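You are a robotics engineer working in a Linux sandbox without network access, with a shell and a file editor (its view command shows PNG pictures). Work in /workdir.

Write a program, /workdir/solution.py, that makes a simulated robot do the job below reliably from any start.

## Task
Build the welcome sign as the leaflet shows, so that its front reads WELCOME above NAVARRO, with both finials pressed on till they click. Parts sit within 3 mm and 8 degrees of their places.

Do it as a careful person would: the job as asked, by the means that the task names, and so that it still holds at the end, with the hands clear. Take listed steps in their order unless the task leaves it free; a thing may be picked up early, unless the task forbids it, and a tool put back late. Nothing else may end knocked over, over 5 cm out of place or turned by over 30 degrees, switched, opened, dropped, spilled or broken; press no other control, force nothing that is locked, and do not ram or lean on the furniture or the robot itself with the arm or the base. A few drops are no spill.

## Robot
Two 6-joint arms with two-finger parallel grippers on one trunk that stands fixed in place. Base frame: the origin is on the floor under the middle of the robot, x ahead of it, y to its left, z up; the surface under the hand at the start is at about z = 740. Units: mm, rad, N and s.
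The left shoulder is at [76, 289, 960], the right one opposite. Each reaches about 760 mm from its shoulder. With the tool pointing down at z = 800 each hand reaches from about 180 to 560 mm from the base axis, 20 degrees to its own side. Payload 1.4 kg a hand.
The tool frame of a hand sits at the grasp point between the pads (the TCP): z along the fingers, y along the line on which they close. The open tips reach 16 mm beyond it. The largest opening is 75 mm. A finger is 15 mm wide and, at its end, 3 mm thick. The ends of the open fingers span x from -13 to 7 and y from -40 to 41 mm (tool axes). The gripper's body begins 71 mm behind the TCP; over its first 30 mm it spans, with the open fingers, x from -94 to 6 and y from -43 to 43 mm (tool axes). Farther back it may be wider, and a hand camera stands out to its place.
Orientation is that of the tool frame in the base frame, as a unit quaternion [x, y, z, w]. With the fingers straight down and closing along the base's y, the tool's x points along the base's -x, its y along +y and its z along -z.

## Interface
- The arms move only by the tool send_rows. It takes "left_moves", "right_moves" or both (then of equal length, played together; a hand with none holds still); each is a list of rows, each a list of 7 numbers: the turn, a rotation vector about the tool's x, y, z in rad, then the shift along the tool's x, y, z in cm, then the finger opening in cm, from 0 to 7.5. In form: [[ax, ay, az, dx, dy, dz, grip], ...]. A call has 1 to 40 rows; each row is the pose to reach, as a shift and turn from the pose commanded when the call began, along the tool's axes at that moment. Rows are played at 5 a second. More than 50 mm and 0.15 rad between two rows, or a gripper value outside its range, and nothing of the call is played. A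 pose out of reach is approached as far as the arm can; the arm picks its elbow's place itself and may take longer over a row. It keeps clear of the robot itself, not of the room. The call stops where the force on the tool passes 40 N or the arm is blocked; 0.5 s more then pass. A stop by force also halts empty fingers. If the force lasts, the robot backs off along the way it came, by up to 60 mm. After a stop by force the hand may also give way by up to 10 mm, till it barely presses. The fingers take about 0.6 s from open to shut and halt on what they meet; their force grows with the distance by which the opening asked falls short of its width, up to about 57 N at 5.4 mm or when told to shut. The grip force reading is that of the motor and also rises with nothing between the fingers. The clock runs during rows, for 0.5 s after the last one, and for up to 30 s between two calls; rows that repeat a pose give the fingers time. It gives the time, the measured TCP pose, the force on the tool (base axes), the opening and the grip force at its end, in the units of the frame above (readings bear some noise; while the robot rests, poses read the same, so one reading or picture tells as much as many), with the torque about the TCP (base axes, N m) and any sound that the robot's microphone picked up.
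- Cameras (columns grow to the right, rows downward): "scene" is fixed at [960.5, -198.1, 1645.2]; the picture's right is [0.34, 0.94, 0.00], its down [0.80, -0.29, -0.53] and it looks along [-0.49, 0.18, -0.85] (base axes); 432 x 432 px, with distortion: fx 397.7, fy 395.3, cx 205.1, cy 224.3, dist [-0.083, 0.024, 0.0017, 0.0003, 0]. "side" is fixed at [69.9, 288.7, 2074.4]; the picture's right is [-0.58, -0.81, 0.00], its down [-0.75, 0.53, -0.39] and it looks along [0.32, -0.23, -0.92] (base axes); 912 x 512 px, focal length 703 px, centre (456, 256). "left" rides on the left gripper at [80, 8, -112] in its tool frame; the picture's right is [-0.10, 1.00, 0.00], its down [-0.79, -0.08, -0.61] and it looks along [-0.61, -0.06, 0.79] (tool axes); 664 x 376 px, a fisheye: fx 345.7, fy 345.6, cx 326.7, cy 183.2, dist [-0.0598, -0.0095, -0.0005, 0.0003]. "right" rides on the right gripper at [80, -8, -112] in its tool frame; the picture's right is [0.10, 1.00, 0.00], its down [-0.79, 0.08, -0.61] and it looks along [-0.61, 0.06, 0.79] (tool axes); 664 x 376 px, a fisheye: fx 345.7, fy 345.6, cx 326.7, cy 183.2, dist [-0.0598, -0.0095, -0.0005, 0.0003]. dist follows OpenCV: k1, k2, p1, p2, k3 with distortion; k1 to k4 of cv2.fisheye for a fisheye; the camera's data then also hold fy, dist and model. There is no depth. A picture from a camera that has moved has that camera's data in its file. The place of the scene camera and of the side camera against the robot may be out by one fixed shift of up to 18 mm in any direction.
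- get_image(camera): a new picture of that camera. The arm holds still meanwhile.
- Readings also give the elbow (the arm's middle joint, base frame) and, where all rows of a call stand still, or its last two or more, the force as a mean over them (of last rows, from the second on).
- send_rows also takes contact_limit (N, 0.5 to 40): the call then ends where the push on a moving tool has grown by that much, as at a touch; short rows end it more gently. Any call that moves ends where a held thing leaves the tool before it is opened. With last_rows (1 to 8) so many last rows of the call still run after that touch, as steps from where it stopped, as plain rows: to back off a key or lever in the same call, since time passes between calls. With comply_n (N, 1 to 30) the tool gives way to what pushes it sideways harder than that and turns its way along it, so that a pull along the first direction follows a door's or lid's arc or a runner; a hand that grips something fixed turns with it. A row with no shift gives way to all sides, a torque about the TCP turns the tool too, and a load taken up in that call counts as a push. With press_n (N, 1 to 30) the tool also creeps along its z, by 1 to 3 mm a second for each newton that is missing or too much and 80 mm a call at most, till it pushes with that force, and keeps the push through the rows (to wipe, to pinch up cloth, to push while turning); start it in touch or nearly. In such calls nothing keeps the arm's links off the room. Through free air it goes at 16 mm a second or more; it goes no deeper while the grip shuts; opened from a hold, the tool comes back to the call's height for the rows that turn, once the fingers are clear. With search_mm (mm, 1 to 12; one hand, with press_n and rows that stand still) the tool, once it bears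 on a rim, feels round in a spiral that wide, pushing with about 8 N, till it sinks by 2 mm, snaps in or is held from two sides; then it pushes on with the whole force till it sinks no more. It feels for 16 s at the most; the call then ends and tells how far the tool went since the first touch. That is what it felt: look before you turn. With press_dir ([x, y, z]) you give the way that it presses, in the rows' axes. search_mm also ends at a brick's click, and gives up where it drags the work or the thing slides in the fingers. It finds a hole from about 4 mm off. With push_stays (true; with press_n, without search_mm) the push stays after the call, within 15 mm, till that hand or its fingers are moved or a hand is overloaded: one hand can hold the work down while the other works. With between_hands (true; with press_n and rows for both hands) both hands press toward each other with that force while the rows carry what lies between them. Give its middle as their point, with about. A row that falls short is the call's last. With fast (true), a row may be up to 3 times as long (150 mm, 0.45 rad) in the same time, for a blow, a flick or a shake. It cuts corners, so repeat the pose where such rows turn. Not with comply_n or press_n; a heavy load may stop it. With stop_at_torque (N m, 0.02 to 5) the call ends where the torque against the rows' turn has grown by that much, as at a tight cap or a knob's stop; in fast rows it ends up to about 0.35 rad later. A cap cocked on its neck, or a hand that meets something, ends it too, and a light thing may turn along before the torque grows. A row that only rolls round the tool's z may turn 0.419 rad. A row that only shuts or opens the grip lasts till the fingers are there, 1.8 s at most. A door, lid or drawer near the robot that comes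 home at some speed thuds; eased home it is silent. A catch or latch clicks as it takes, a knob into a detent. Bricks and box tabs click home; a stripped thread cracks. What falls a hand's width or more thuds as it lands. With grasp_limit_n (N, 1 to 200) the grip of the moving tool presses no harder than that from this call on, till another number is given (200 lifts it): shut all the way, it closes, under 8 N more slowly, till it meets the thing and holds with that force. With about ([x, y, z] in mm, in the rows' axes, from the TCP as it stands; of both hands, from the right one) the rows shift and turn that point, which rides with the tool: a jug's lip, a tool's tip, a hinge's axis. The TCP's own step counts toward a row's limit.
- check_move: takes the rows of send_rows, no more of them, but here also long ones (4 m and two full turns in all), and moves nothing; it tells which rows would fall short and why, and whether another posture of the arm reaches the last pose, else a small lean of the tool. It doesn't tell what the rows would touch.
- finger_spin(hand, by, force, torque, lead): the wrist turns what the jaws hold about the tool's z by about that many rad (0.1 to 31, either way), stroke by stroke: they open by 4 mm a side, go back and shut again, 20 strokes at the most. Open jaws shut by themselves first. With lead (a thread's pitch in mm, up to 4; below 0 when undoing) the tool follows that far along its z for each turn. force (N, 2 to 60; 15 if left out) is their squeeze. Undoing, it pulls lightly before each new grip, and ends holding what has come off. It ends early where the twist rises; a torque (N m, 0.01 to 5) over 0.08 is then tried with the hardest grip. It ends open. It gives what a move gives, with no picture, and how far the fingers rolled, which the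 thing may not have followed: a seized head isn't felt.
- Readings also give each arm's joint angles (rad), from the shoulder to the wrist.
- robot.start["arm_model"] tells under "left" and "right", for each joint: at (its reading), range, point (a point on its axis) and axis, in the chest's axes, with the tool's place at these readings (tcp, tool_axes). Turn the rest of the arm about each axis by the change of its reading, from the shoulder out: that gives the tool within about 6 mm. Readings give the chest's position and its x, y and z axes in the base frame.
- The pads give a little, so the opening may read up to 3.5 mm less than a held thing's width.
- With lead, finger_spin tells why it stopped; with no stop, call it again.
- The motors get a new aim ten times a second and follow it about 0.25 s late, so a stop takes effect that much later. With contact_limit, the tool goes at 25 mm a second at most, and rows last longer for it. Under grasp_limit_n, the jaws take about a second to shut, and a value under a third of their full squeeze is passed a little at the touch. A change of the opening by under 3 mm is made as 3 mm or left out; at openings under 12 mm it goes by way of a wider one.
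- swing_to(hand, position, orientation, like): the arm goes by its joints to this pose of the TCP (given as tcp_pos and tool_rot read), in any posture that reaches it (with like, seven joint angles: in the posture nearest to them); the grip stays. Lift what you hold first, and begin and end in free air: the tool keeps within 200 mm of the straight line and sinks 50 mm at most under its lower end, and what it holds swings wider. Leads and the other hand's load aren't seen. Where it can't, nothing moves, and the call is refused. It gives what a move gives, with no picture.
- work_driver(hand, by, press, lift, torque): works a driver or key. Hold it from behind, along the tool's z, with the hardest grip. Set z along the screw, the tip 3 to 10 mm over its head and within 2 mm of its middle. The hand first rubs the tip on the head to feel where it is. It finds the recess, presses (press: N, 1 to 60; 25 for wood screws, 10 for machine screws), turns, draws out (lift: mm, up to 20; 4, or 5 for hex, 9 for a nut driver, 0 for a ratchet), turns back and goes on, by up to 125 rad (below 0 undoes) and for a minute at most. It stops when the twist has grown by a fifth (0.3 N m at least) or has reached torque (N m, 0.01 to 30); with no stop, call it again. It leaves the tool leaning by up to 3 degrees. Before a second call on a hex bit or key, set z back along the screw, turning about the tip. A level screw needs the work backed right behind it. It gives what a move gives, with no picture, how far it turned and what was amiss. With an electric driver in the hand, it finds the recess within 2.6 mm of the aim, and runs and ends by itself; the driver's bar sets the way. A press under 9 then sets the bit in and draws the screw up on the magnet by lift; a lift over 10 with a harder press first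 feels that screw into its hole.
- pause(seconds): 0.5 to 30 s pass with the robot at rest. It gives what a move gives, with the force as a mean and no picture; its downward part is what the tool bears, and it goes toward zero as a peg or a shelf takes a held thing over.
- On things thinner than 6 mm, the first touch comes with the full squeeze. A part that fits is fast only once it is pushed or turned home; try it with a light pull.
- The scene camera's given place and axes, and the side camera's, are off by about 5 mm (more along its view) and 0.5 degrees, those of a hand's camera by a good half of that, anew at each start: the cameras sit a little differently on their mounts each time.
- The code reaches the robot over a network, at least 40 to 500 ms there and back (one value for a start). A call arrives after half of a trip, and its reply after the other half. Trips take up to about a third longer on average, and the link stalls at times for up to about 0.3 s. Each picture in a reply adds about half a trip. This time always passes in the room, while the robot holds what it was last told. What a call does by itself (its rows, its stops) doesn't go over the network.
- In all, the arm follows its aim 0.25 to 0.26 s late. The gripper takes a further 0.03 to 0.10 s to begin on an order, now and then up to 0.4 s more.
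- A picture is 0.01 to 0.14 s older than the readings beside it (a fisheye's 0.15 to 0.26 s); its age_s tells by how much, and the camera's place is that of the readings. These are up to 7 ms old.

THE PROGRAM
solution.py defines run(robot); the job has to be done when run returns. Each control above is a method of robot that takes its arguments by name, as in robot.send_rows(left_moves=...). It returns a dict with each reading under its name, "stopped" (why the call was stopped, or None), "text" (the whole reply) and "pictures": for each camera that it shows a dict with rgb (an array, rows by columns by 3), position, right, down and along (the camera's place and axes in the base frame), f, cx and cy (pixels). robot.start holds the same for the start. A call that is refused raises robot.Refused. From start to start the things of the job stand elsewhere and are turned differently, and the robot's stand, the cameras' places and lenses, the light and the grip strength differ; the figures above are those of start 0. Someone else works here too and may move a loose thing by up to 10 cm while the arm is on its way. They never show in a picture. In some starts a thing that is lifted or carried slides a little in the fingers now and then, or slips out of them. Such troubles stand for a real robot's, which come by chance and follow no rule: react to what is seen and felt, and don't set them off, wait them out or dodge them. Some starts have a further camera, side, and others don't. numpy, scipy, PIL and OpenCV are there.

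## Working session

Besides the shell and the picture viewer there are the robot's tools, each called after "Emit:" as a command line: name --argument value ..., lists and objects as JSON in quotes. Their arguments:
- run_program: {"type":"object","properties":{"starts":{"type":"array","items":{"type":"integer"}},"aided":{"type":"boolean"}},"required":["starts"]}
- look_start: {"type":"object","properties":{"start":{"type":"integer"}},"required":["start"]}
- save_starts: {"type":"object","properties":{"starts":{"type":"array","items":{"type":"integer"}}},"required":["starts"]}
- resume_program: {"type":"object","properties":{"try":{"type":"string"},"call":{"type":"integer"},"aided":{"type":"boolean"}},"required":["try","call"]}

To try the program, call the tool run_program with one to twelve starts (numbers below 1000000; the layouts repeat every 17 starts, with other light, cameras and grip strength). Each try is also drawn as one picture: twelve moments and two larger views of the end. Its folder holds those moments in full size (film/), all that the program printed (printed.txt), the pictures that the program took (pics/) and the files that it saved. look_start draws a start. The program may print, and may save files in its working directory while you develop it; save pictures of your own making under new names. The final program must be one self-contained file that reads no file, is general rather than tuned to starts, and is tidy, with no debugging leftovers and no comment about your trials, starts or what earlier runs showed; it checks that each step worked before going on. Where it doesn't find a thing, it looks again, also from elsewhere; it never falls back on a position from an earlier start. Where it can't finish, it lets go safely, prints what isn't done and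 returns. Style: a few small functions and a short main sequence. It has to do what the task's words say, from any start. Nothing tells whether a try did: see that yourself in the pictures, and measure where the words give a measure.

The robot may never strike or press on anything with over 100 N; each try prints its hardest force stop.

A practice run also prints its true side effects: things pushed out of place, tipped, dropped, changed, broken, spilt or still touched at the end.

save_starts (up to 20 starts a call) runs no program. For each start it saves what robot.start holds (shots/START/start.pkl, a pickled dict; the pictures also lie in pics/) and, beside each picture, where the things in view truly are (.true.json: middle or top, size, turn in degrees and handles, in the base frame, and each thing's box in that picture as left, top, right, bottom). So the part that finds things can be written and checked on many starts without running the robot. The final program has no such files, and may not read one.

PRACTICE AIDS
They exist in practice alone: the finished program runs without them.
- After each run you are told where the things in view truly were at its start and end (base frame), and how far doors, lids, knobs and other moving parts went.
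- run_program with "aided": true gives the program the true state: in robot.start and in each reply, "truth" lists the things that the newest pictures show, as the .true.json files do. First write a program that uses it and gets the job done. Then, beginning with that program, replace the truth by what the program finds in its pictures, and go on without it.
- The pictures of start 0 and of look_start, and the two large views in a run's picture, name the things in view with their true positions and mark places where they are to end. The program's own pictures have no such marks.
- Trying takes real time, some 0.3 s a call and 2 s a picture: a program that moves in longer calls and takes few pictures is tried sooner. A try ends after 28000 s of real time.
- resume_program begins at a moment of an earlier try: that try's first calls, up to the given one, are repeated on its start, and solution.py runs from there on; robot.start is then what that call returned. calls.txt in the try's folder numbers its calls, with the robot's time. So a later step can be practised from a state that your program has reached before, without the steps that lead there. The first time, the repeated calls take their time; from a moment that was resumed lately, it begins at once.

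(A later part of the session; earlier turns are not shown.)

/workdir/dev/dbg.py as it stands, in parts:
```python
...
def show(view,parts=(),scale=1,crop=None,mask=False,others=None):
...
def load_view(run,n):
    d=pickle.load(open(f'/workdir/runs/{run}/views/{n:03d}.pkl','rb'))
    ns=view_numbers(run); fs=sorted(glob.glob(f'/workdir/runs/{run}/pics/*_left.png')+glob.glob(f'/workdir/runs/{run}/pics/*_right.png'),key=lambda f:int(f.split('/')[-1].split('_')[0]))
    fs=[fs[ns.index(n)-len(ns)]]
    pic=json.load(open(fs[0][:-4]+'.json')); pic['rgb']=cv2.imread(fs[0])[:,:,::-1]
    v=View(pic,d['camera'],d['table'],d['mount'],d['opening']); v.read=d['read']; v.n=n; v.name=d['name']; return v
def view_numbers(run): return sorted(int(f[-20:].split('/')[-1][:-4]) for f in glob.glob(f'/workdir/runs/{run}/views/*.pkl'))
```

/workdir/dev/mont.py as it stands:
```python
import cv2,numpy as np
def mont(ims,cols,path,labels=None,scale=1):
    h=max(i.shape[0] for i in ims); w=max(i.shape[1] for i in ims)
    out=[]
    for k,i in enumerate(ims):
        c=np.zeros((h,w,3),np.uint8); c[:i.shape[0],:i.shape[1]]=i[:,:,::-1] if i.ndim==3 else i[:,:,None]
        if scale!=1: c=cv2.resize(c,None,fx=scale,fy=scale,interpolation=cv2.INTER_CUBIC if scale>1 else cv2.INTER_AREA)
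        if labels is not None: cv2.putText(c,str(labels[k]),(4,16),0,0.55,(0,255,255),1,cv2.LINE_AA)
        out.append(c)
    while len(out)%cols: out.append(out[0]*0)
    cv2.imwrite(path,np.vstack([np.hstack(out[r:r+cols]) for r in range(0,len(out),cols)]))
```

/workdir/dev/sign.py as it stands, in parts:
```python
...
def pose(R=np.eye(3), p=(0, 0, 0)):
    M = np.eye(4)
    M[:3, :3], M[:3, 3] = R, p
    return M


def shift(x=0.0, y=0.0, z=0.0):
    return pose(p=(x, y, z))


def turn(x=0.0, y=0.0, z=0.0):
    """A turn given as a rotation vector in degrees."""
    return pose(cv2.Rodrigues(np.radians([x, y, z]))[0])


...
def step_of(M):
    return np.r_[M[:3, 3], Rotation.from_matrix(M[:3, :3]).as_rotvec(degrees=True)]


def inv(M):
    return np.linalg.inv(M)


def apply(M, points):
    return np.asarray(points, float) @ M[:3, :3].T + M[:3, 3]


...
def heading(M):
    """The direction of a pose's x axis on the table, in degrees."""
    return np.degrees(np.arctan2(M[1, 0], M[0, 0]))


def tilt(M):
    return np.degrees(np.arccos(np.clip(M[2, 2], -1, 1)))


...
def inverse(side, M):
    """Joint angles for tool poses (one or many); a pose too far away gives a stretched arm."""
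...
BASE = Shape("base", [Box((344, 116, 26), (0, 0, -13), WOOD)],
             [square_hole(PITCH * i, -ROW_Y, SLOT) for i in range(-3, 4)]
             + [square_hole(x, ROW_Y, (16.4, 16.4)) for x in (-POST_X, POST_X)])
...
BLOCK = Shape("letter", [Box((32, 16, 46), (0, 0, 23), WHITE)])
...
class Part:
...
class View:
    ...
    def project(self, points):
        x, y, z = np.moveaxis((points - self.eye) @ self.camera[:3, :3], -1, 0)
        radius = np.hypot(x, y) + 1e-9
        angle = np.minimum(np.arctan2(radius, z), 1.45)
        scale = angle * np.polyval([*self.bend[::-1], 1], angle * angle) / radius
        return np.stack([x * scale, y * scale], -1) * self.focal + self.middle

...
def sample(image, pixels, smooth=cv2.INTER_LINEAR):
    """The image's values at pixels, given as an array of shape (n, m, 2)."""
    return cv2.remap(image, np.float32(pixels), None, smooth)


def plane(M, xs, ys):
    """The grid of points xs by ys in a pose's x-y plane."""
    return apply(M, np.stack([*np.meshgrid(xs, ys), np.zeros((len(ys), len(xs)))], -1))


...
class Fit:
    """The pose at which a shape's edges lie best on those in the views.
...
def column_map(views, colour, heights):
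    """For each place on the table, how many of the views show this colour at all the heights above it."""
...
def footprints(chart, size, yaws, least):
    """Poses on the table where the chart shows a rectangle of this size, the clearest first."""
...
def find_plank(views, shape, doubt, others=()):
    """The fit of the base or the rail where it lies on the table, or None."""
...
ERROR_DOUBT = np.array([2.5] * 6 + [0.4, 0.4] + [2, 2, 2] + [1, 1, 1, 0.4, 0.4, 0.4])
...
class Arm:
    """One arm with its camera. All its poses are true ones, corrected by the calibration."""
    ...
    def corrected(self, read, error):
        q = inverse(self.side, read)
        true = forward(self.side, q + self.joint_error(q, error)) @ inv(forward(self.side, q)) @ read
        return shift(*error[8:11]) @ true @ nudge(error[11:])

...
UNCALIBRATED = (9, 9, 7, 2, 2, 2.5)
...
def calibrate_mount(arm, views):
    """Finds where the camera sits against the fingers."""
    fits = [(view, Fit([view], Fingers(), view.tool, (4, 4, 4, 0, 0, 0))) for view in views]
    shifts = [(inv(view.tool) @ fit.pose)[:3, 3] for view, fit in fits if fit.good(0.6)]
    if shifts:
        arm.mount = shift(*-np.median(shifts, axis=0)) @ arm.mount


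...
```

```bash
cd /workdir/dev; cat > t7.py <<'E'
from dbg import *
run='006_start11'
ns=view_numbers(run); print(ns)
vs=[load_view(run,n) for n in ns if n>42]
mont([show(v,mask=True) for v in vs],3,'/workdir/tmp/a.png',[v.n for v in vs],0.75)
for k in range(17):
    s=pickle.load(open(f'/workdir/shots/{k}/start.pkl','rb')); print(k,s['chest position'],np.round(s['chest axes'],3).ravel())
E
python3 t7.py
```

```text
[6, 8, 10, 12, 14, 16, 18, 21, 23, 25, 27, 29, 31, 33, 35, 37, 39, 41, 44, 46, 48, 50, 52, 54, 56, 59, 61, 63, 65, 67, 69, 71]
0 [-0.1, 0.0, 960.0] [1. 0. 0. 0. 1. 0. 0. 0. 1.]
1 [-0.1, 0.2, 960.0] [1. 0. 0. 0. 1. 0. 0. 0. 1.]
2 [-0.1, 0.0, 960.1] [1. 0. 0. 0. 1. 0. 0. 0. 1.]
3 [0.0, 0.0, 960.0] [1. 0. 0. 0. 1. 0. 0. 0. 1.]
4 [-0.1, 0.1, 960.0] [1. 0. 0. 0. 1. 0. 0. 0. 1.]
5 [0.1, -0.0, 959.9] [1. 0. 0. 0. 1. 0. 0. 0. 1.]
6 [-0.0, 0.1, 960.0] [1. 0. 0. 0. 1. 0. 0. 0. 1.]
7 [-0.1, -0.1, 960.1] [1. 0. 0. 0. 1. 0. 0. 0. 1.]
8 [-0.1, -0.0, 960.0] [1. 0. 0. 0. 1. 0. 0. 0. 1.]
9 [-0.1, -0.1, 960.0] [1. 0. 0. 0. 1. 0. 0. 0. 1.]
10 [-0.0, 0.0, 960.0] [1. 0. 0. 0. 1. 0. 0. 0. 1.]
11 [0.1, 0.0, 960.1] [1. 0. 0. 0. 1. 0. 0. 0. 1.]
12 [0.1, -0.1, 960.0] [1. 0. 0. 0. 1. 0. 0. 0. 1.]
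13 [0.0, 0.1, 959.9] [1. 0. 0. 0. 1. 0. 0. 0. 1.]
14 [-0.1, -0.1, 959.9] [1. 0. 0. 0. 1. 0. 0. 0. 1.]
15 [-0.0, 0.1, 960.0] [1. 0. 0. 0. 1. 0. 0. 0. 1.]
16 [0.3, 0.1, 959.8] [1. 0. 0. 0. 1. 0. 0. 0. 1.]
```

View /workdir/tmp/a.png

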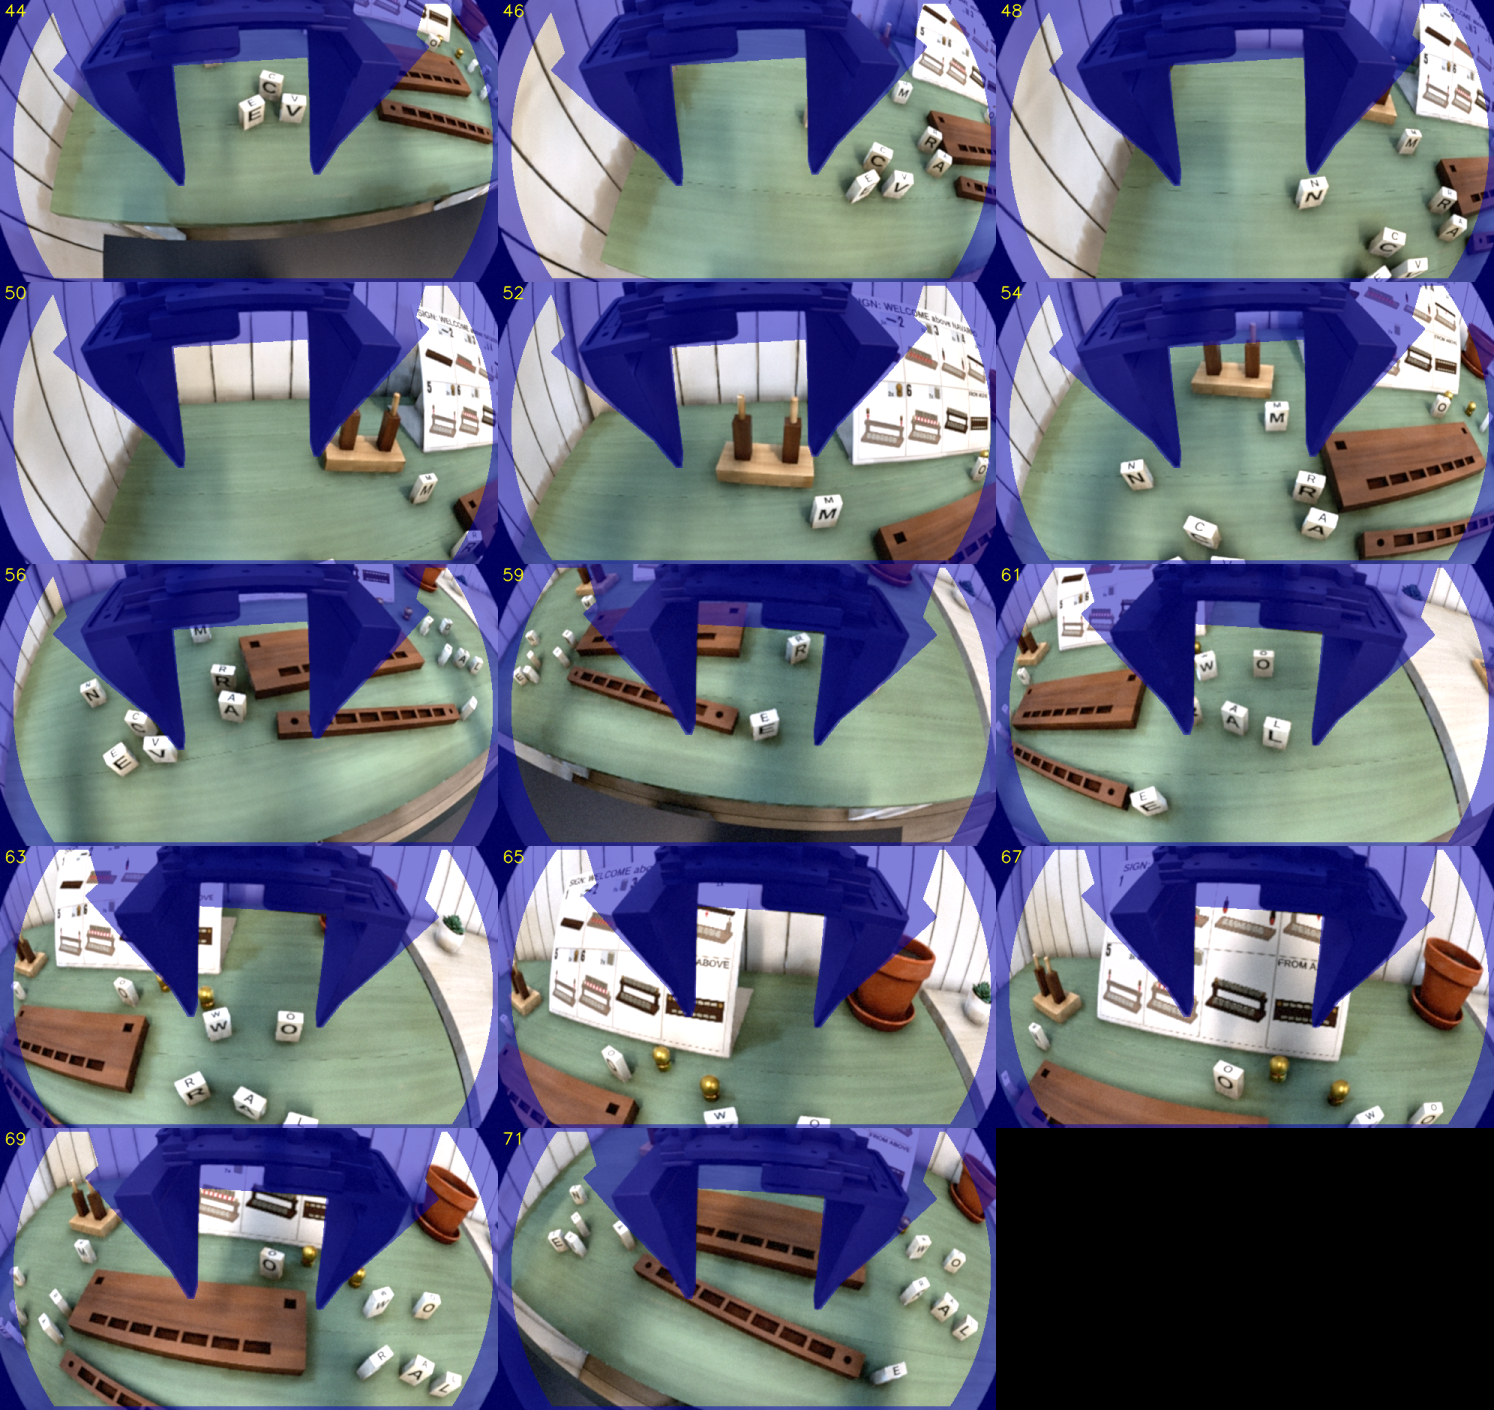

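```bash
cd /workdir/dev; cat > t7.py <<'E'
from dbg import *
run='006_start11'
ns=view_numbers(run)
vs=[load_view(run,n) for n in ns if n>42]
t=time.time()
ms=[column_map(vs,WHITE,[10,25,40]),column_map(vs,BRASS,[8,29]),column_map(vs,WOOD,[35,55,80]),column_map(vs,GREEN,[0])]
print(time.time()-t)
mont([np.uint8(np.clip(m,0,1)*255).T[::-1,::-1] for m in ms],2,'/workdir/tmp/a.png')
E
python3 t7.py
```

```text
1.3467259407043457
```

View /workdir/tmp/a.png

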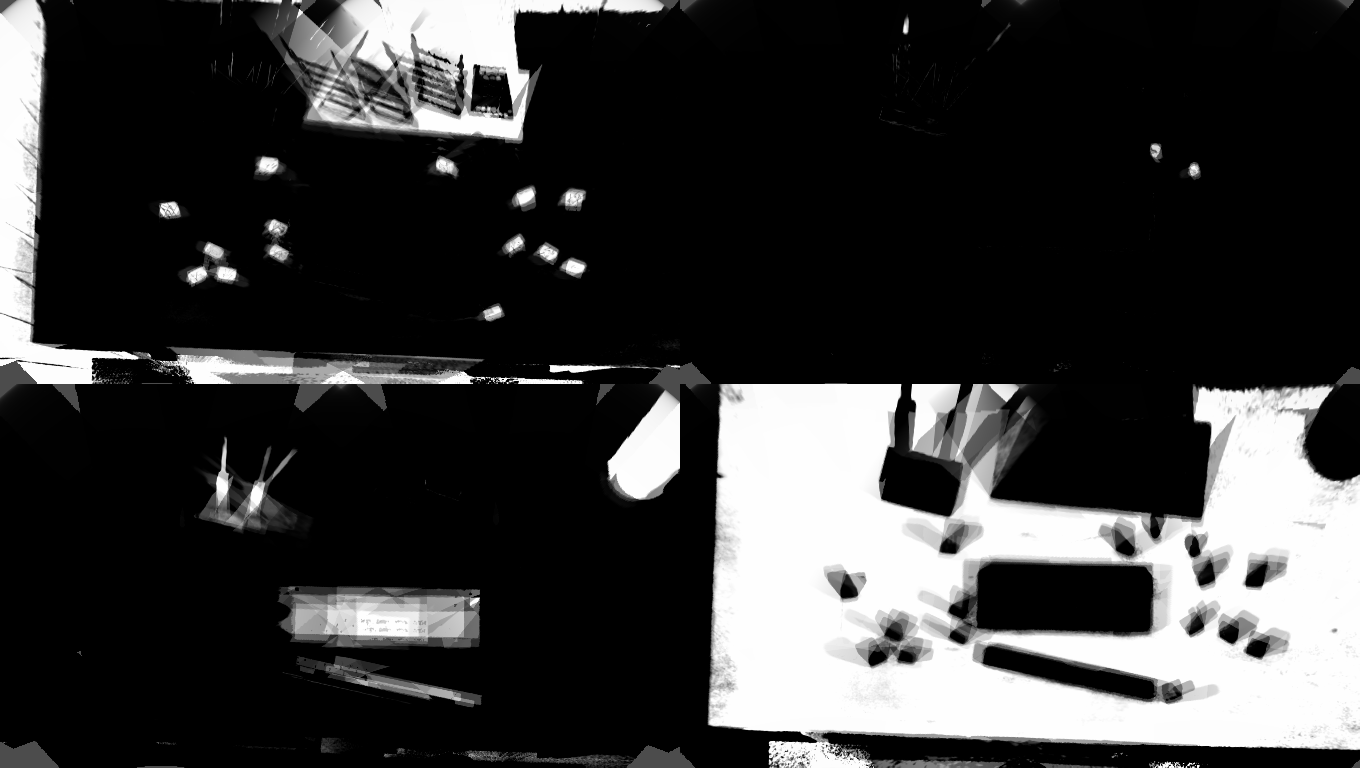

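```bash
cd /workdir/dev; cat > t7.py <<'E'
from dbg import *
run='006_start11'
ns=view_numbers(run)
vs=[load_view(run,n) for n in ns if n>42]
chart=column_map(vs,WHITE,[10,25,40])
t=time.time()
spots=footprints(chart,(34,20),np.arange(-180,0,10),0.3); print(len(spots),time.time()-t)
ims=[];tops=[];lab=[]
for s in spots:
    near=sorted([v for v in vs if sample(v.clear,v.project(apply(s,[[[0,0,23]]])))[0,0]>.9],key=lambda v:np.linalg.norm(v.eye-s[:3,3]))[:3]
    if not near: continue
    f=Fit(near,BLOCK,s,(4,4,1.5,.5,.5,10))
    print(f.pose[:3,3],round(heading(f.pose),1),round(f.share,2),f.count)
    if f.share>.5:
        v=near[0]; g=Fit([v],BLOCK,f.pose,(2,2,1.5,.5,.5,3))
        a=sample(v.image,v.project(plane(g.pose@shift(0,-8,23)@turn(x=90),np.arange(-18,18,.25),np.arange(25,-25,-.25))),cv2.INTER_CUBIC)
        b=sample(v.image,v.project(plane(g.pose@shift(0,0,46),np.arange(-18,18,.25),np.arange(10,-10,-.25))),cv2.INTER_CUBIC)
        ims.append(np.uint8(np.clip(np.vstack([b,a])*.5,0,1)*255)); lab.append(f'{g.share:.2f}')
mont(ims,7,'/workdir/tmp/a.png',lab)
E
python3 t7.py
```

```text
149 0.2775864601135254
[ 134.91 -376.53  739.99] -92.4 0.87 38
[ 134.42 -390.07  739.84] -92.3 0.89 38
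[354.22 225.67 737.7 ] -100.9 0.67 214
[ 366.71 -472.1   738.79] -103.0 0.5 250
[350.31 284.28 735.85] -64.5 0.66 270
[ 274.12 -306.25  737.12] -69.3 0.48 245
[ 509.74 -372.08  738.45] -67.9 0.59 238
[ 393.14 -418.45  738.54] -118.1 0.44 270
[ 568.36 -211.61  739.46] -112.8 0.5 270
[398.38 251.17 737.54] -114.6 0.62 256
[ 408.68 -351.75  739.03] -57.5 0.51 225
[ 161.32 -440.87  740.02] -91.5 0.52 65
[481.88 340.76 737.66] -80.5 0.66 270
[571.68 141.9  737.14] -94.2 0.67 250
[ 162.65 -483.72  740.36] -90.5 0.46 65
[190.76 468.53 739.96] -93.3 0.31 90
[393.38 121.13 736.57] -118.0 0.59 250
[488.57 336.99 739.64] -157.4 0.4 263
[189.95 445.38 740.33] -89.4 0.32 90
[ 748.5  -259.87  740.54] 165.2 0.4 252
[ 768.9  -261.01  740.62] 157.1 0.42 231
[ 726.58 -255.56  740.05] 178.2 0.27 245
[ 132.4 -467.2  739.9] -92.1 0.75 65
[180.02 510.72 740.66] 177.6 0.59 70
[443.33 123.25 736.66] -111.9 0.63 250
[ 499.78 -460.55  738.31] 173.7 0.46 202
[ 660.34 -356.86  739.19] -169.1 0.33 220
[ 901.25 -513.33  741.05] -176.9 0.49 168
[ 130.45 -249.72  740.06] -2.7 0.69 45
[ 720.17 -347.69  740.02] -174.6 0.32 220
[ 502.92 -468.98  737.83] -96.8 0.54 198
[ 899.   -541.44  739.07] 162.5 0.39 265
[ 890.95 -627.54  740.17] -97.3 0.37 270
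[ 882.31 -425.14  739.44] -95.1 0.32 233
[ 641.02 -346.75  741.61] -86.8 0.33 270
[ 642.21 -354.26  741.29] -176.6 0.3 220
[766.61 -94.91 739.38] -48.7 0.17 187
[182.81 538.06 740.05] -60.2 0.31 90
[ 835.24 -340.57  741.35] -178.0 0.27 219
[ 881.59 -463.01  738.26] -93.5 0.33 250
[ 891.03 -434.06  739.18] 175.9 0.26 226
[ 800.5  -341.95  740.33] -172.0 0.25 192
[ 885.89 -459.79  738.47] -167.2 0.32 270
[ 886.21 -542.78  738.83] -97.0 0.37 270
[ 812.64 -344.92  740.31] -169.9 0.39 143
[ 777.44 -344.06  739.4 ] -171.6 0.23 209
[ 885.43 -402.45  739.24] -94.9 0.3 195
[ 746.27 -367.24  739.35] -12.4 0.29 270
[192.99 595.5  739.69] -28.2 0.3 144
[245.18 633.31 740.46] -113.8 0.42 130
[ 760.16 -344.29  739.83] 2.3 0.29 270
[162.68 182.44 739.68] -89.8 0.35 130
[795.27 -49.01 739.66] -25.6 0.22 270
[ 880.07 -379.81  741.67] -95.4 0.41 270
[ 882.4  -576.75  739.18] -97.6 0.34 270
[ 797.03 -223.87  741.2 ] -118.3 0.26 270
[805.74 600.64 740.23] -178.5 0.29 237
[867.93 607.63 740.74] -166.3 0.48 270
[268.84 635.94 740.51] -111.0 0.45 130
[ 748.09 -226.65  739.23] 164.9 0.35 213
[172.31 306.76 740.28] -157.5 0.35 101
[164.53 113.54 740.99] -91.3 0.43 214
[448.27 626.96 741.63] 162.5 0.5 142
[163.79 617.12 739.89] -98.5 0.48 56
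[179.45 510.03 740.93] -6.8 0.51 70
[ 653.09 -241.86  740.85] -169.8 0.33 270
[ 643.15 -323.88  739.91] -8.0 0.29 255
[665.79 -78.3  741.67] -92.1 0.26 239
[ 646.5  -248.23  740.66] -95.9 0.29 230
[ 648.61 -258.    741.06] 174.3 0.33 220
[ 641.59 -302.18  740.78] -93.8 0.29 250
[ 795.15 -229.13  740.45] -30.9 0.22 270
[ 674.66 -166.1   739.58] -65.3 0.3 270
[158.61 137.03 740.41] -94.3 0.44 196
[537.91 622.1  739.41] 177.6 0.44 270
[477.81 622.41 741.23] 179.7 0.36 224
[ 768.6  -132.56  740.14] -84.7 0.17 196
[699.45  42.49 739.47] -38.2 0.33 245
[ 638.57 -333.55  740.98] -96.4 0.39 250
[144.13 512.53 740.83] 177.4 0.44 70
[704.63 611.75 740.27] 165.7 0.37 270
[ 894.89 -484.82  740.6 ] -177.9 0.31 270
[ 662.47 -247.5   739.25] 174.2 0.43 220
[324.49 631.4  740.84] -123.0 0.43 130
[143.95 512.6  740.73] 178.1 0.46 70
[732.38 607.98 741.36] -177.2 0.28 270
[676.15  28.72 741.68] -98.6 0.3 270
[ 799.38 -124.34  741.44] -90.7 0.16 251
[664.72 -36.55 741.44] -101.0 0.29 270
[ 811.39 -169.4   739.05] -114.4 0.3 223
[ 666.31 -162.23  740.72] -153.3 0.31 270
[ 658.56 -171.51  741.65] -96.0 0.35 270
[344.24 631.37 740.16] -121.4 0.44 173
[702.39   1.97 739.53] -109.5 0.34 270
[ 776.71 -141.92  739.02] -174.1 0.29 214
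[ 126.91 -164.33  740.41] 179.3 0.45 141
[ 782.1  -280.17  740.78] -84.1 0.3 189
[741.03 612.51 740.48] -178.9 0.36 270
[739.65 611.69 741.01] -179.0 0.37 270
[ 126.52 -173.67  740.12] -177.4 0.5 137
[172.69 296.04 740.14] -27.2 0.51 120
[ 803.36 -208.91  742.19] -106.0 0.3 270
[ 656.   -136.96  740.67] -94.6 0.37 264
[ 800.37 -209.61  742.81] -110.2 0.28 270
[123.99 237.43 739.92] -105.0 0.28 69
[718.82  27.97 741.24] -26.1 0.31 245
[623.82 617.45 741.08] 160.0 0.37 270
[627.4  617.98 740.3 ] 166.9 0.36 270
[529.62 621.8  739.61] -174.1 0.42 258
[170.83 251.51 739.86] -109.6 0.36 180
[168.55 245.27 740.57] -178.2 0.47 134
[ 781.78 -181.85  739.8 ] -110.2 0.3 198
[811.83 -30.   738.29] -38.9 0.25 233
[ 658.42 -301.3   738.75] -108.7 0.29 242
[897.02 131.78 740.25] -73.9 0.24 270
[ 797.66 -114.82  740.37] -139.7 0.21 216
[372.63 620.34 740.23] 177.7 0.25 268
[728.87 -35.39 739.85] -142.0 0.33 270
[192.14 678.16 740.02] -88.9 0.36 101
[137.61 -29.78 739.49] -121.1 0.52 180
[809.58 -64.32 740.38] -115.6 0.29 270
[735.17 -22.13 738.7 ] -115.6 0.29 270
[ 139.26 -222.06  739.97] -36.9 0.55 139
[145.24 284.74 740.05] -134.3 0.43 54
[ 128.18 -324.44  740.  ] 178.4 0.77 31
[ 123.8  -199.59  739.6 ] -177.3 0.41 97
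[721.41  18.97 739.3 ] -100.5 0.26 270
[680.59  -3.88 742.43] -18.9 0.28 270
[ 672.17 -169.38  741.23] -107.9 0.31 270
[171.47 674.82 739.59] -88.3 0.74 39
[674.44 -64.59 740.64] -141.6 0.28 250
[ 658.81 -272.9   738.73] -100.6 0.41 230
[683.17  27.27 741.76] -11.5 0.3 270
[688.64  41.73 739.12] -22.8 0.39 270
[159.29 575.45 739.74] -97.5 0.46 65
[145.59  14.89 740.06] -37.7 0.54 180
[887.71 -96.27 739.89] -126.1 0.23 198
[567.09 619.01 740.81] -1.7 0.33 244
[178.66 671.6  740.2 ] -44.4 0.29 69
[860.47  71.2  739.97] -130.1 0.16 191
[499.99 620.84 740.89] -176.4 0.41 256
[586.45 618.43 741.37] -179.0 0.35 231
[ 765.77 -179.35  739.28] -25.1 0.28 225
[ 714.04 -143.93  739.62] -161.8 0.22 245
[687.71  41.83 740.38] -12.1 0.35 270
[ 883.58 -354.    739.32] -175.0 0.47 213
[148.75 -12.92 740.12] -111.0 0.48 180
[678.7   38.87 740.51] -104.4 0.35 270
[513.14 625.71 741.06] -118.6 0.44 200
```

View /workdir/tmp/a.png

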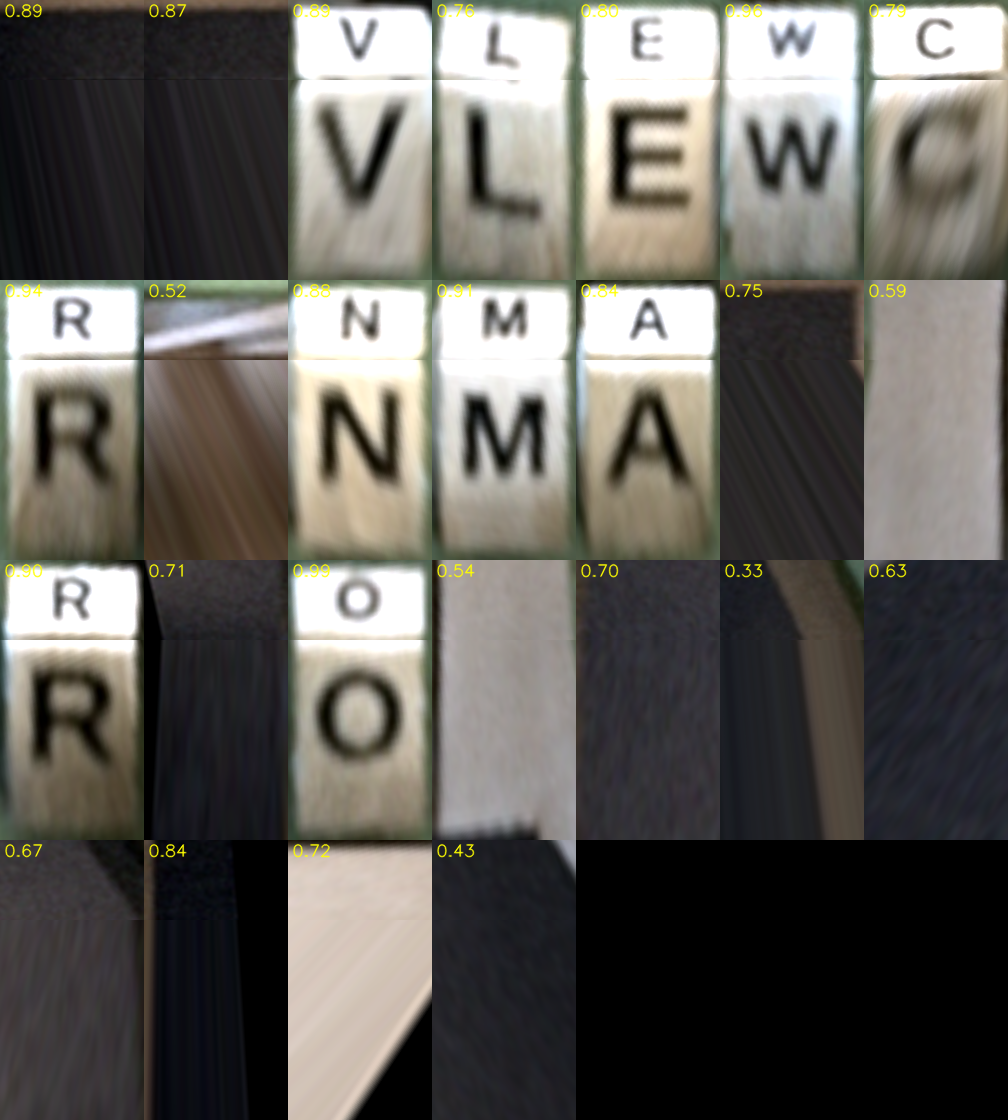

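```bash
cd /workdir/dev; cat > t8.py <<'E'
from dbg import *
run='006_start11'
ns=view_numbers(run)
n,(arms,base)=pickle.load(open(f'/workdir/runs/{run}/cal.pkl','rb'))
true=shift(474,-74,766)@turn(z=-89)
vs=[load_view(run,n) for n in ns if n<42]
for arm in arms:
    S=[]
    for v in vs:
        if v.name!=arm.name: continue
        f=find_plank([v],BASE,UNCALIBRATED)
        if f: S.append((v,f.pose)); print(v.n,inverse(arm.side,v.read),round(f.share,2),f.count,f.pose[:3,3],round(heading(f.pose),1))
    def mis(e): return np.array([step_of(inv(true@inv(b)@v.camera@inv(arm.mount))@arm.corrected(v.read,e)) for v,b in S])
    r=least_squares(lambda e:np.r_[(mis(e)/[1,1,1,.2,.2,.2]).ravel(),e/ERROR_DOUBT],np.zeros(17))
    print(r.x,r.cost); print(np.abs(mis(r.x)).max(0)); print(arm.error)
E
python3 t8.py
```

```text
6 [-33.54  14.58  91.89  66.13   3.12 -23.54] 0.79 510 [468.15 -70.74 755.34] -90.1
8 [-52.99  28.27  84.46  58.29  26.46 -70.8 ] 0.9 477 [469.11 -66.51 759.87] -89.7
10 [-66.1    9.36 112.34  37.89  32.57 -54.93] 0.89 477 [472.51 -64.76 756.9 ] -89.7
12 [-53.85   8.37 114.03  24.86  13.54 -19.78] 0.9 444 [473.73 -64.01 757.48] -89.6
14 [-39.97  49.73  47.51  72.65   0.96  -4.99] 0.94 368 [471.09 -65.01 764.36] -89.5
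16 [-32.94  32.79  77.15  53.38 -10.34  30.5 ] 0.93 349 [472.32 -66.09 761.9 ] -89.6
18 [-41.23  32.94  73.71  62.63  10.56 -44.93] 0.88 475 [467.39 -67.07 761.59] -89.7
[-0.39 -0.24 -0.21 -0.95  0.55 -0.9   0.17  0.04 -5.23  0.19  0.3   1.01 -0.11 -0.76 -0.17 -0.37 -0.01] 41.71346777828888
[1.59 1.5  5.99 0.28 0.41 0.44]
[-2.2  -0.34  0.43 -1.77  0.66 -0.15 -0.01  0.12 -0.25  0.1   0.4  -0.43 -0.09 -0.4   0.09 -0.16  0.01]
21 [33.68 14.53 91.52 66.39 -3.23 23.54] 0.85 393 [489.63 -58.35 773.29] -88.0
23 [26.04 37.81 67.61 69.43 -6.1  50.68] 0.97 386 [486.81 -68.72 764.91] -88.5
25 [ 36.13  10.03 109.54  44.3  -22.85  53.03] 0.88 477 [487.14 -62.73 779.7 ] -88.5
27 [ 47.49 -15.01 136.6   28.67 -24.73  36.14] 0.88 474 [485.92 -56.69 788.08] -89.1
29 [38.13 29.15 81.19 53.47 -8.29 26.96] 0.9 447 [489.43 -58.43 771.35] -88.6
31 [ 33.    -7.72 130.71  22.22  -1.94   2.79] 0.88 452 [490.07 -60.21 783.8 ] -89.3
33 [24.98 34.27 73.76 61.71  1.75 -9.73] 0.94 364 [488.6  -63.45 765.83] -88.5
35 [ 15.62  25.9   87.    54.03  14.86 -47.44] 0.89 316 [487.9  -64.36 766.3 ] -88.5
37 [ 22.94  48.04  49.65  79.77   4.67 -66.56] 0.97 332 [483.35 -59.92 762.6 ] -88.0
39 [21.35 50.38 45.99 83.49  0.07  0.93] 0.89 435 [485.89 -67.03 761.89] -88.1
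41 [23.99 20.48 92.78 53.79 -6.92 28.03] 0.89 464 [488.54 -65.87 770.19] -88.3
[-0.51  0.09  0.85  2.52  1.1   0.23 -0.37  0.32 11.75 -1.63  0.9   0.13  0.45 -0.49  0.17 -0.1  -0.05] 45.83979844901131
[1.5  1.81 1.88 0.32 0.2  0.37]
[-2.62 -0.37  1.23  2.64  1.18  0.61 -0.07  0.38  0.25 -0.1   0.63  0.97  0.7  -0.63  0.25 -0.19 -0.06]
```

```bash
cd /workdir/dev; cat > t8.py <<'E'
from dbg import *
def study(run,true,last):
    ns=view_numbers(run)
    vs=[load_view(run,n) for n in ns if n<last]
    start=None
    for name,side in (('left',1),('right',-1)):
        arm=Arm.__new__(Arm); arm.side=side
        S=[]
        for v in vs:
            if v.name!=name: continue
            arm.mount=inv(v.tool)@v.camera
            f=find_plank([v],BASE,UNCALIBRATED)
            if f: S.append((v,f.pose))
        calibrate_mount(arm,[v for v,_ in S])
        def mis(e): return np.array([step_of(inv(true@inv(b)@v.camera@inv(arm.mount))@arm.corrected(v.read,e)) for v,b in S])
        D=np.array([2.5] * 6 + [0.4, 0.4] + [10,10,10] + [1, 1, 1, 0.4, 0.4, 0.4])
        r=least_squares(lambda e:np.r_[(mis(e)/[1,1,1,.2,.2,.2]).ravel(),e/D],np.zeros(17))
        print(len(S),r.x,round(r.cost,1)); print('   ',np.abs(mis(r.x)).max(0))
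study('006_start11',shift(474,-74,766)@turn(z=-89),42)
study('006_start8',shift(602,49,766)@turn(z=-80),420)
E
python3 t8.py; cat g3.py | head -50
```

```text
7 [ 0.07  0.22  0.03 -1.66  0.6  -0.47  0.    0.   -9.54 -1.45  3.8   0.45  0.01 -0.4   0.01 -0.29 -0.01] 35.6
    [1.89 1.03 6.08 0.19 0.4  0.41]
11 [-0.1  -0.22  1.35  2.36  1.17  0.67 -0.23  0.29 15.3  -3.92  1.89  0.82  0.93 -0.3   0.32 -0.17 -0.1 ] 23.3
    [1.19 0.67 1.45 0.29 0.27 0.41]
14 [-1.07  4.58 -0.21 -0.08 -2.55  0.14  0.09 -0.89 14.84 28.45 32.38 10.85 -3.09 -4.56 -0.38 -0.66  0.38] 2232.3
    [21.48 32.97 14.45  3.55  1.92  1.1 ]
12 [ -0.49   0.23   0.14  -2.16   0.81  -0.65   0.06   0.53 -10.97   0.46   3.44  -0.41   0.74  -0.13   0.07  -0.37  -0.11] 11.5
    [0.65 0.89 0.74 0.07 0.11 0.25]
from g1 import *
J=[0,1,3,4,5,6]
def grav(k,q):
    M,Jm,P=k.fk(q,True); A=Jm[3:].T
    # lumped masses: upper arm, forearm, wrist, gripper
    pts=[((P[1]+P[2])/2,1.4,1),((P[2]+P[3])/2,1.0,2),((P[3]+P[4])/2,0.45,3),(ap(M,[-44,0,-150]),0.4,4),(ap(M,[-40,0,-90]),0.6,5)]
    tau=np.zeros(6)
    for p,m,last in pts:
        for j in range(last+1): tau[j]+=A[j]@np.cross(p-P[j],[0,0,-9.81*m])/1000
    return tau
for run_ in ('004_start2','004_start8'):
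    s,L,M0=pickle.load(open(f'../tmp/{run_}.pkl','rb'))
    K={h:Kin(s,h) for h in('left','right')}
    V=[]; prev={}
    for l in L:
        h=l['hand']; q=np.array(l['r'][h+'_joint angles'])[J]
        if l['tag']=='cal':
            c=Cam(l['pic']); Tt=T(Rot.from_quat(l['r'][h+'_tool_rot']).as_matrix(),l['r'][h+'_tcp_pos'])
            V.append(dict(h=h,q=q,c=c,obs=np.linalg.inv(l['fit']['M'])@c.pose,tau=grav(K[h],q),dq=np.sign(q-prev.get(h,q)),mount=np.linalg.inv(Tt)@c.pose,fk=K[h].fk(q),Tt=Tt))
        prev[h]=q
    print(run_,'fk err',np.abs([v['fk'][:3,3]-v['Tt'][:3,3] for v in V]).max(0), np.mean([v['mount'] for v in V[:36]],0)[:3].round(4).tolist())
    for name,use in (('off',(1,0,0,0)),('off+sag',(1,1,0,0)),('off+sag+bl',(1,1,1,0)),('off+sag+bl+gbl',(1,1,1,1))):
        def err(x):
            out=[]
            B=M0@T(Rz(x[2]),[x[0],x[1],0])
            for v in V:
                y=x[3+30*(v['h']=='right'):][:30]
                dq=np.radians(y[:6]+use[1]*y[6:12]*v['tau']+use[2]*y[12:18]*v['dq']*(np.abs(v['tau'])<0.1)+use[3]*y[24:30]*np.tanh(v['tau']/0.05))
                Tt=K[v['h']].fk(v['q']+dq)@np.linalg.inv(v['fk'])@v['Tt']
                C=Tt@v['mount']@dM(y[18:24]*[1,1,1,.01745,.01745,.01745])
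                E=C@np.linalg.inv(B@v['obs']); p=Tt[:3,3]
                out.append(np.r_[ap(E,p)-p,np.degrees(Rot.from_matrix(E[:3,:3]).as_rotvec())])
            return np.array(out)
        sig=np.r_[1,1,0.5,np.tile(np.r_[[3]*6,[1]*6,[.5]*6,3,3,3,.4,.4,.4,[.5]*6],2)]
        x=np.zeros(63); f=lambda x:(err(x)/[1,1,1,.2,.2,.2]).ravel()
        for it in range(3):
            e=f(x); Jx=np.array([(f(x+1e-3*d)-e)/1e-3 for d in np.eye(63)]).T; d=np.zeros(63)
            for k in range(10):
                rr=(e+Jx@d).reshape(-1,6); w=np.repeat(1/(1+(rr**2).mean(1)/4),6) if k or it else np.ones(len(e))
                d=-np.linalg.solve(Jx.T@(Jx*w[:,None])+np.diag(sig**-2.),Jx.T@(w*e)+x/sig**2)
            x=x+d
        class r: pass
        r.x=x
        e=err(r.x); print(name,'rms',np.sqrt((e**2).mean(0)),'mad',np.median(np.abs(e),0)*1.48)
        if name!='off':
          if name!='off+sag':
            for a in (0,1): y=r.x[3+30*a:][:30]; print('  off',y[:6],'sag',y[6:12],'bl',y[12:18],'mnt',y[18:24],'gbl',y[24:30])
    print(np.array([v['tau'] for v in V]).min(0),np.array([v['tau'] for v in V]).max(0))
```

```bash
cd /workdir/dev; cat > t8.py <<'E'
from dbg import *
run='006_start8'
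ns=view_numbers(run)
vs=[load_view(run,n) for n in ns]
ims=[];lab=[]
for v in vs[:9]:
    f=find_plank([v],BASE,UNCALIBRATED)
    print(v.n,v.name,f and (round(f.share,2),f.count,f.pose[:3,3],round(heading(f.pose),1),round(tilt(f.pose),1)))
    ims.append(show(v,[Part(BASE,f.pose)] if f else [])); lab.append(v.n)
mont(ims,3,'/workdir/tmp/a.png',lab,.75)
E
python3 t8.py
```

```text
6 left (np.float64(0.86), 328, array([629.67,  36.86, 776.23]), np.float64(-79.4), np.float64(4.9))
8 left (np.float64(0.9), 477, array([614.67,  43.83, 783.24]), np.float64(-78.1), np.float64(3.7))
10 left (np.float64(0.67), 472, array([618.74,  43.05, 785.3 ]), np.float64(-77.1), np.float64(3.9))
12 left (np.float64(0.91), 411, array([610.26,  44.83, 785.52]), np.float64(-77.9), np.float64(2.9))
15 right (np.float64(0.83), 318, array([605.02,  36.42, 750.32]), np.float64(-80.2), np.float64(2.1))
17 right (np.float64(0.92), 463, array([606.85,  38.01, 759.81]), np.float64(-80.2), np.float64(1.5))
19 right (np.float64(0.9), 477, array([610.28,  38.37, 757.8 ]), np.float64(-80.5), np.float64(1.4))
21 right (np.float64(0.91), 464, array([610.2 ,  40.85, 755.57]), np.float64(-80.8), np.float64(1.8))
24 left (np.float64(0.88), 319, array([615.77,  42.68, 785.42]), np.float64(-78.9), np.float64(3.2))
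```

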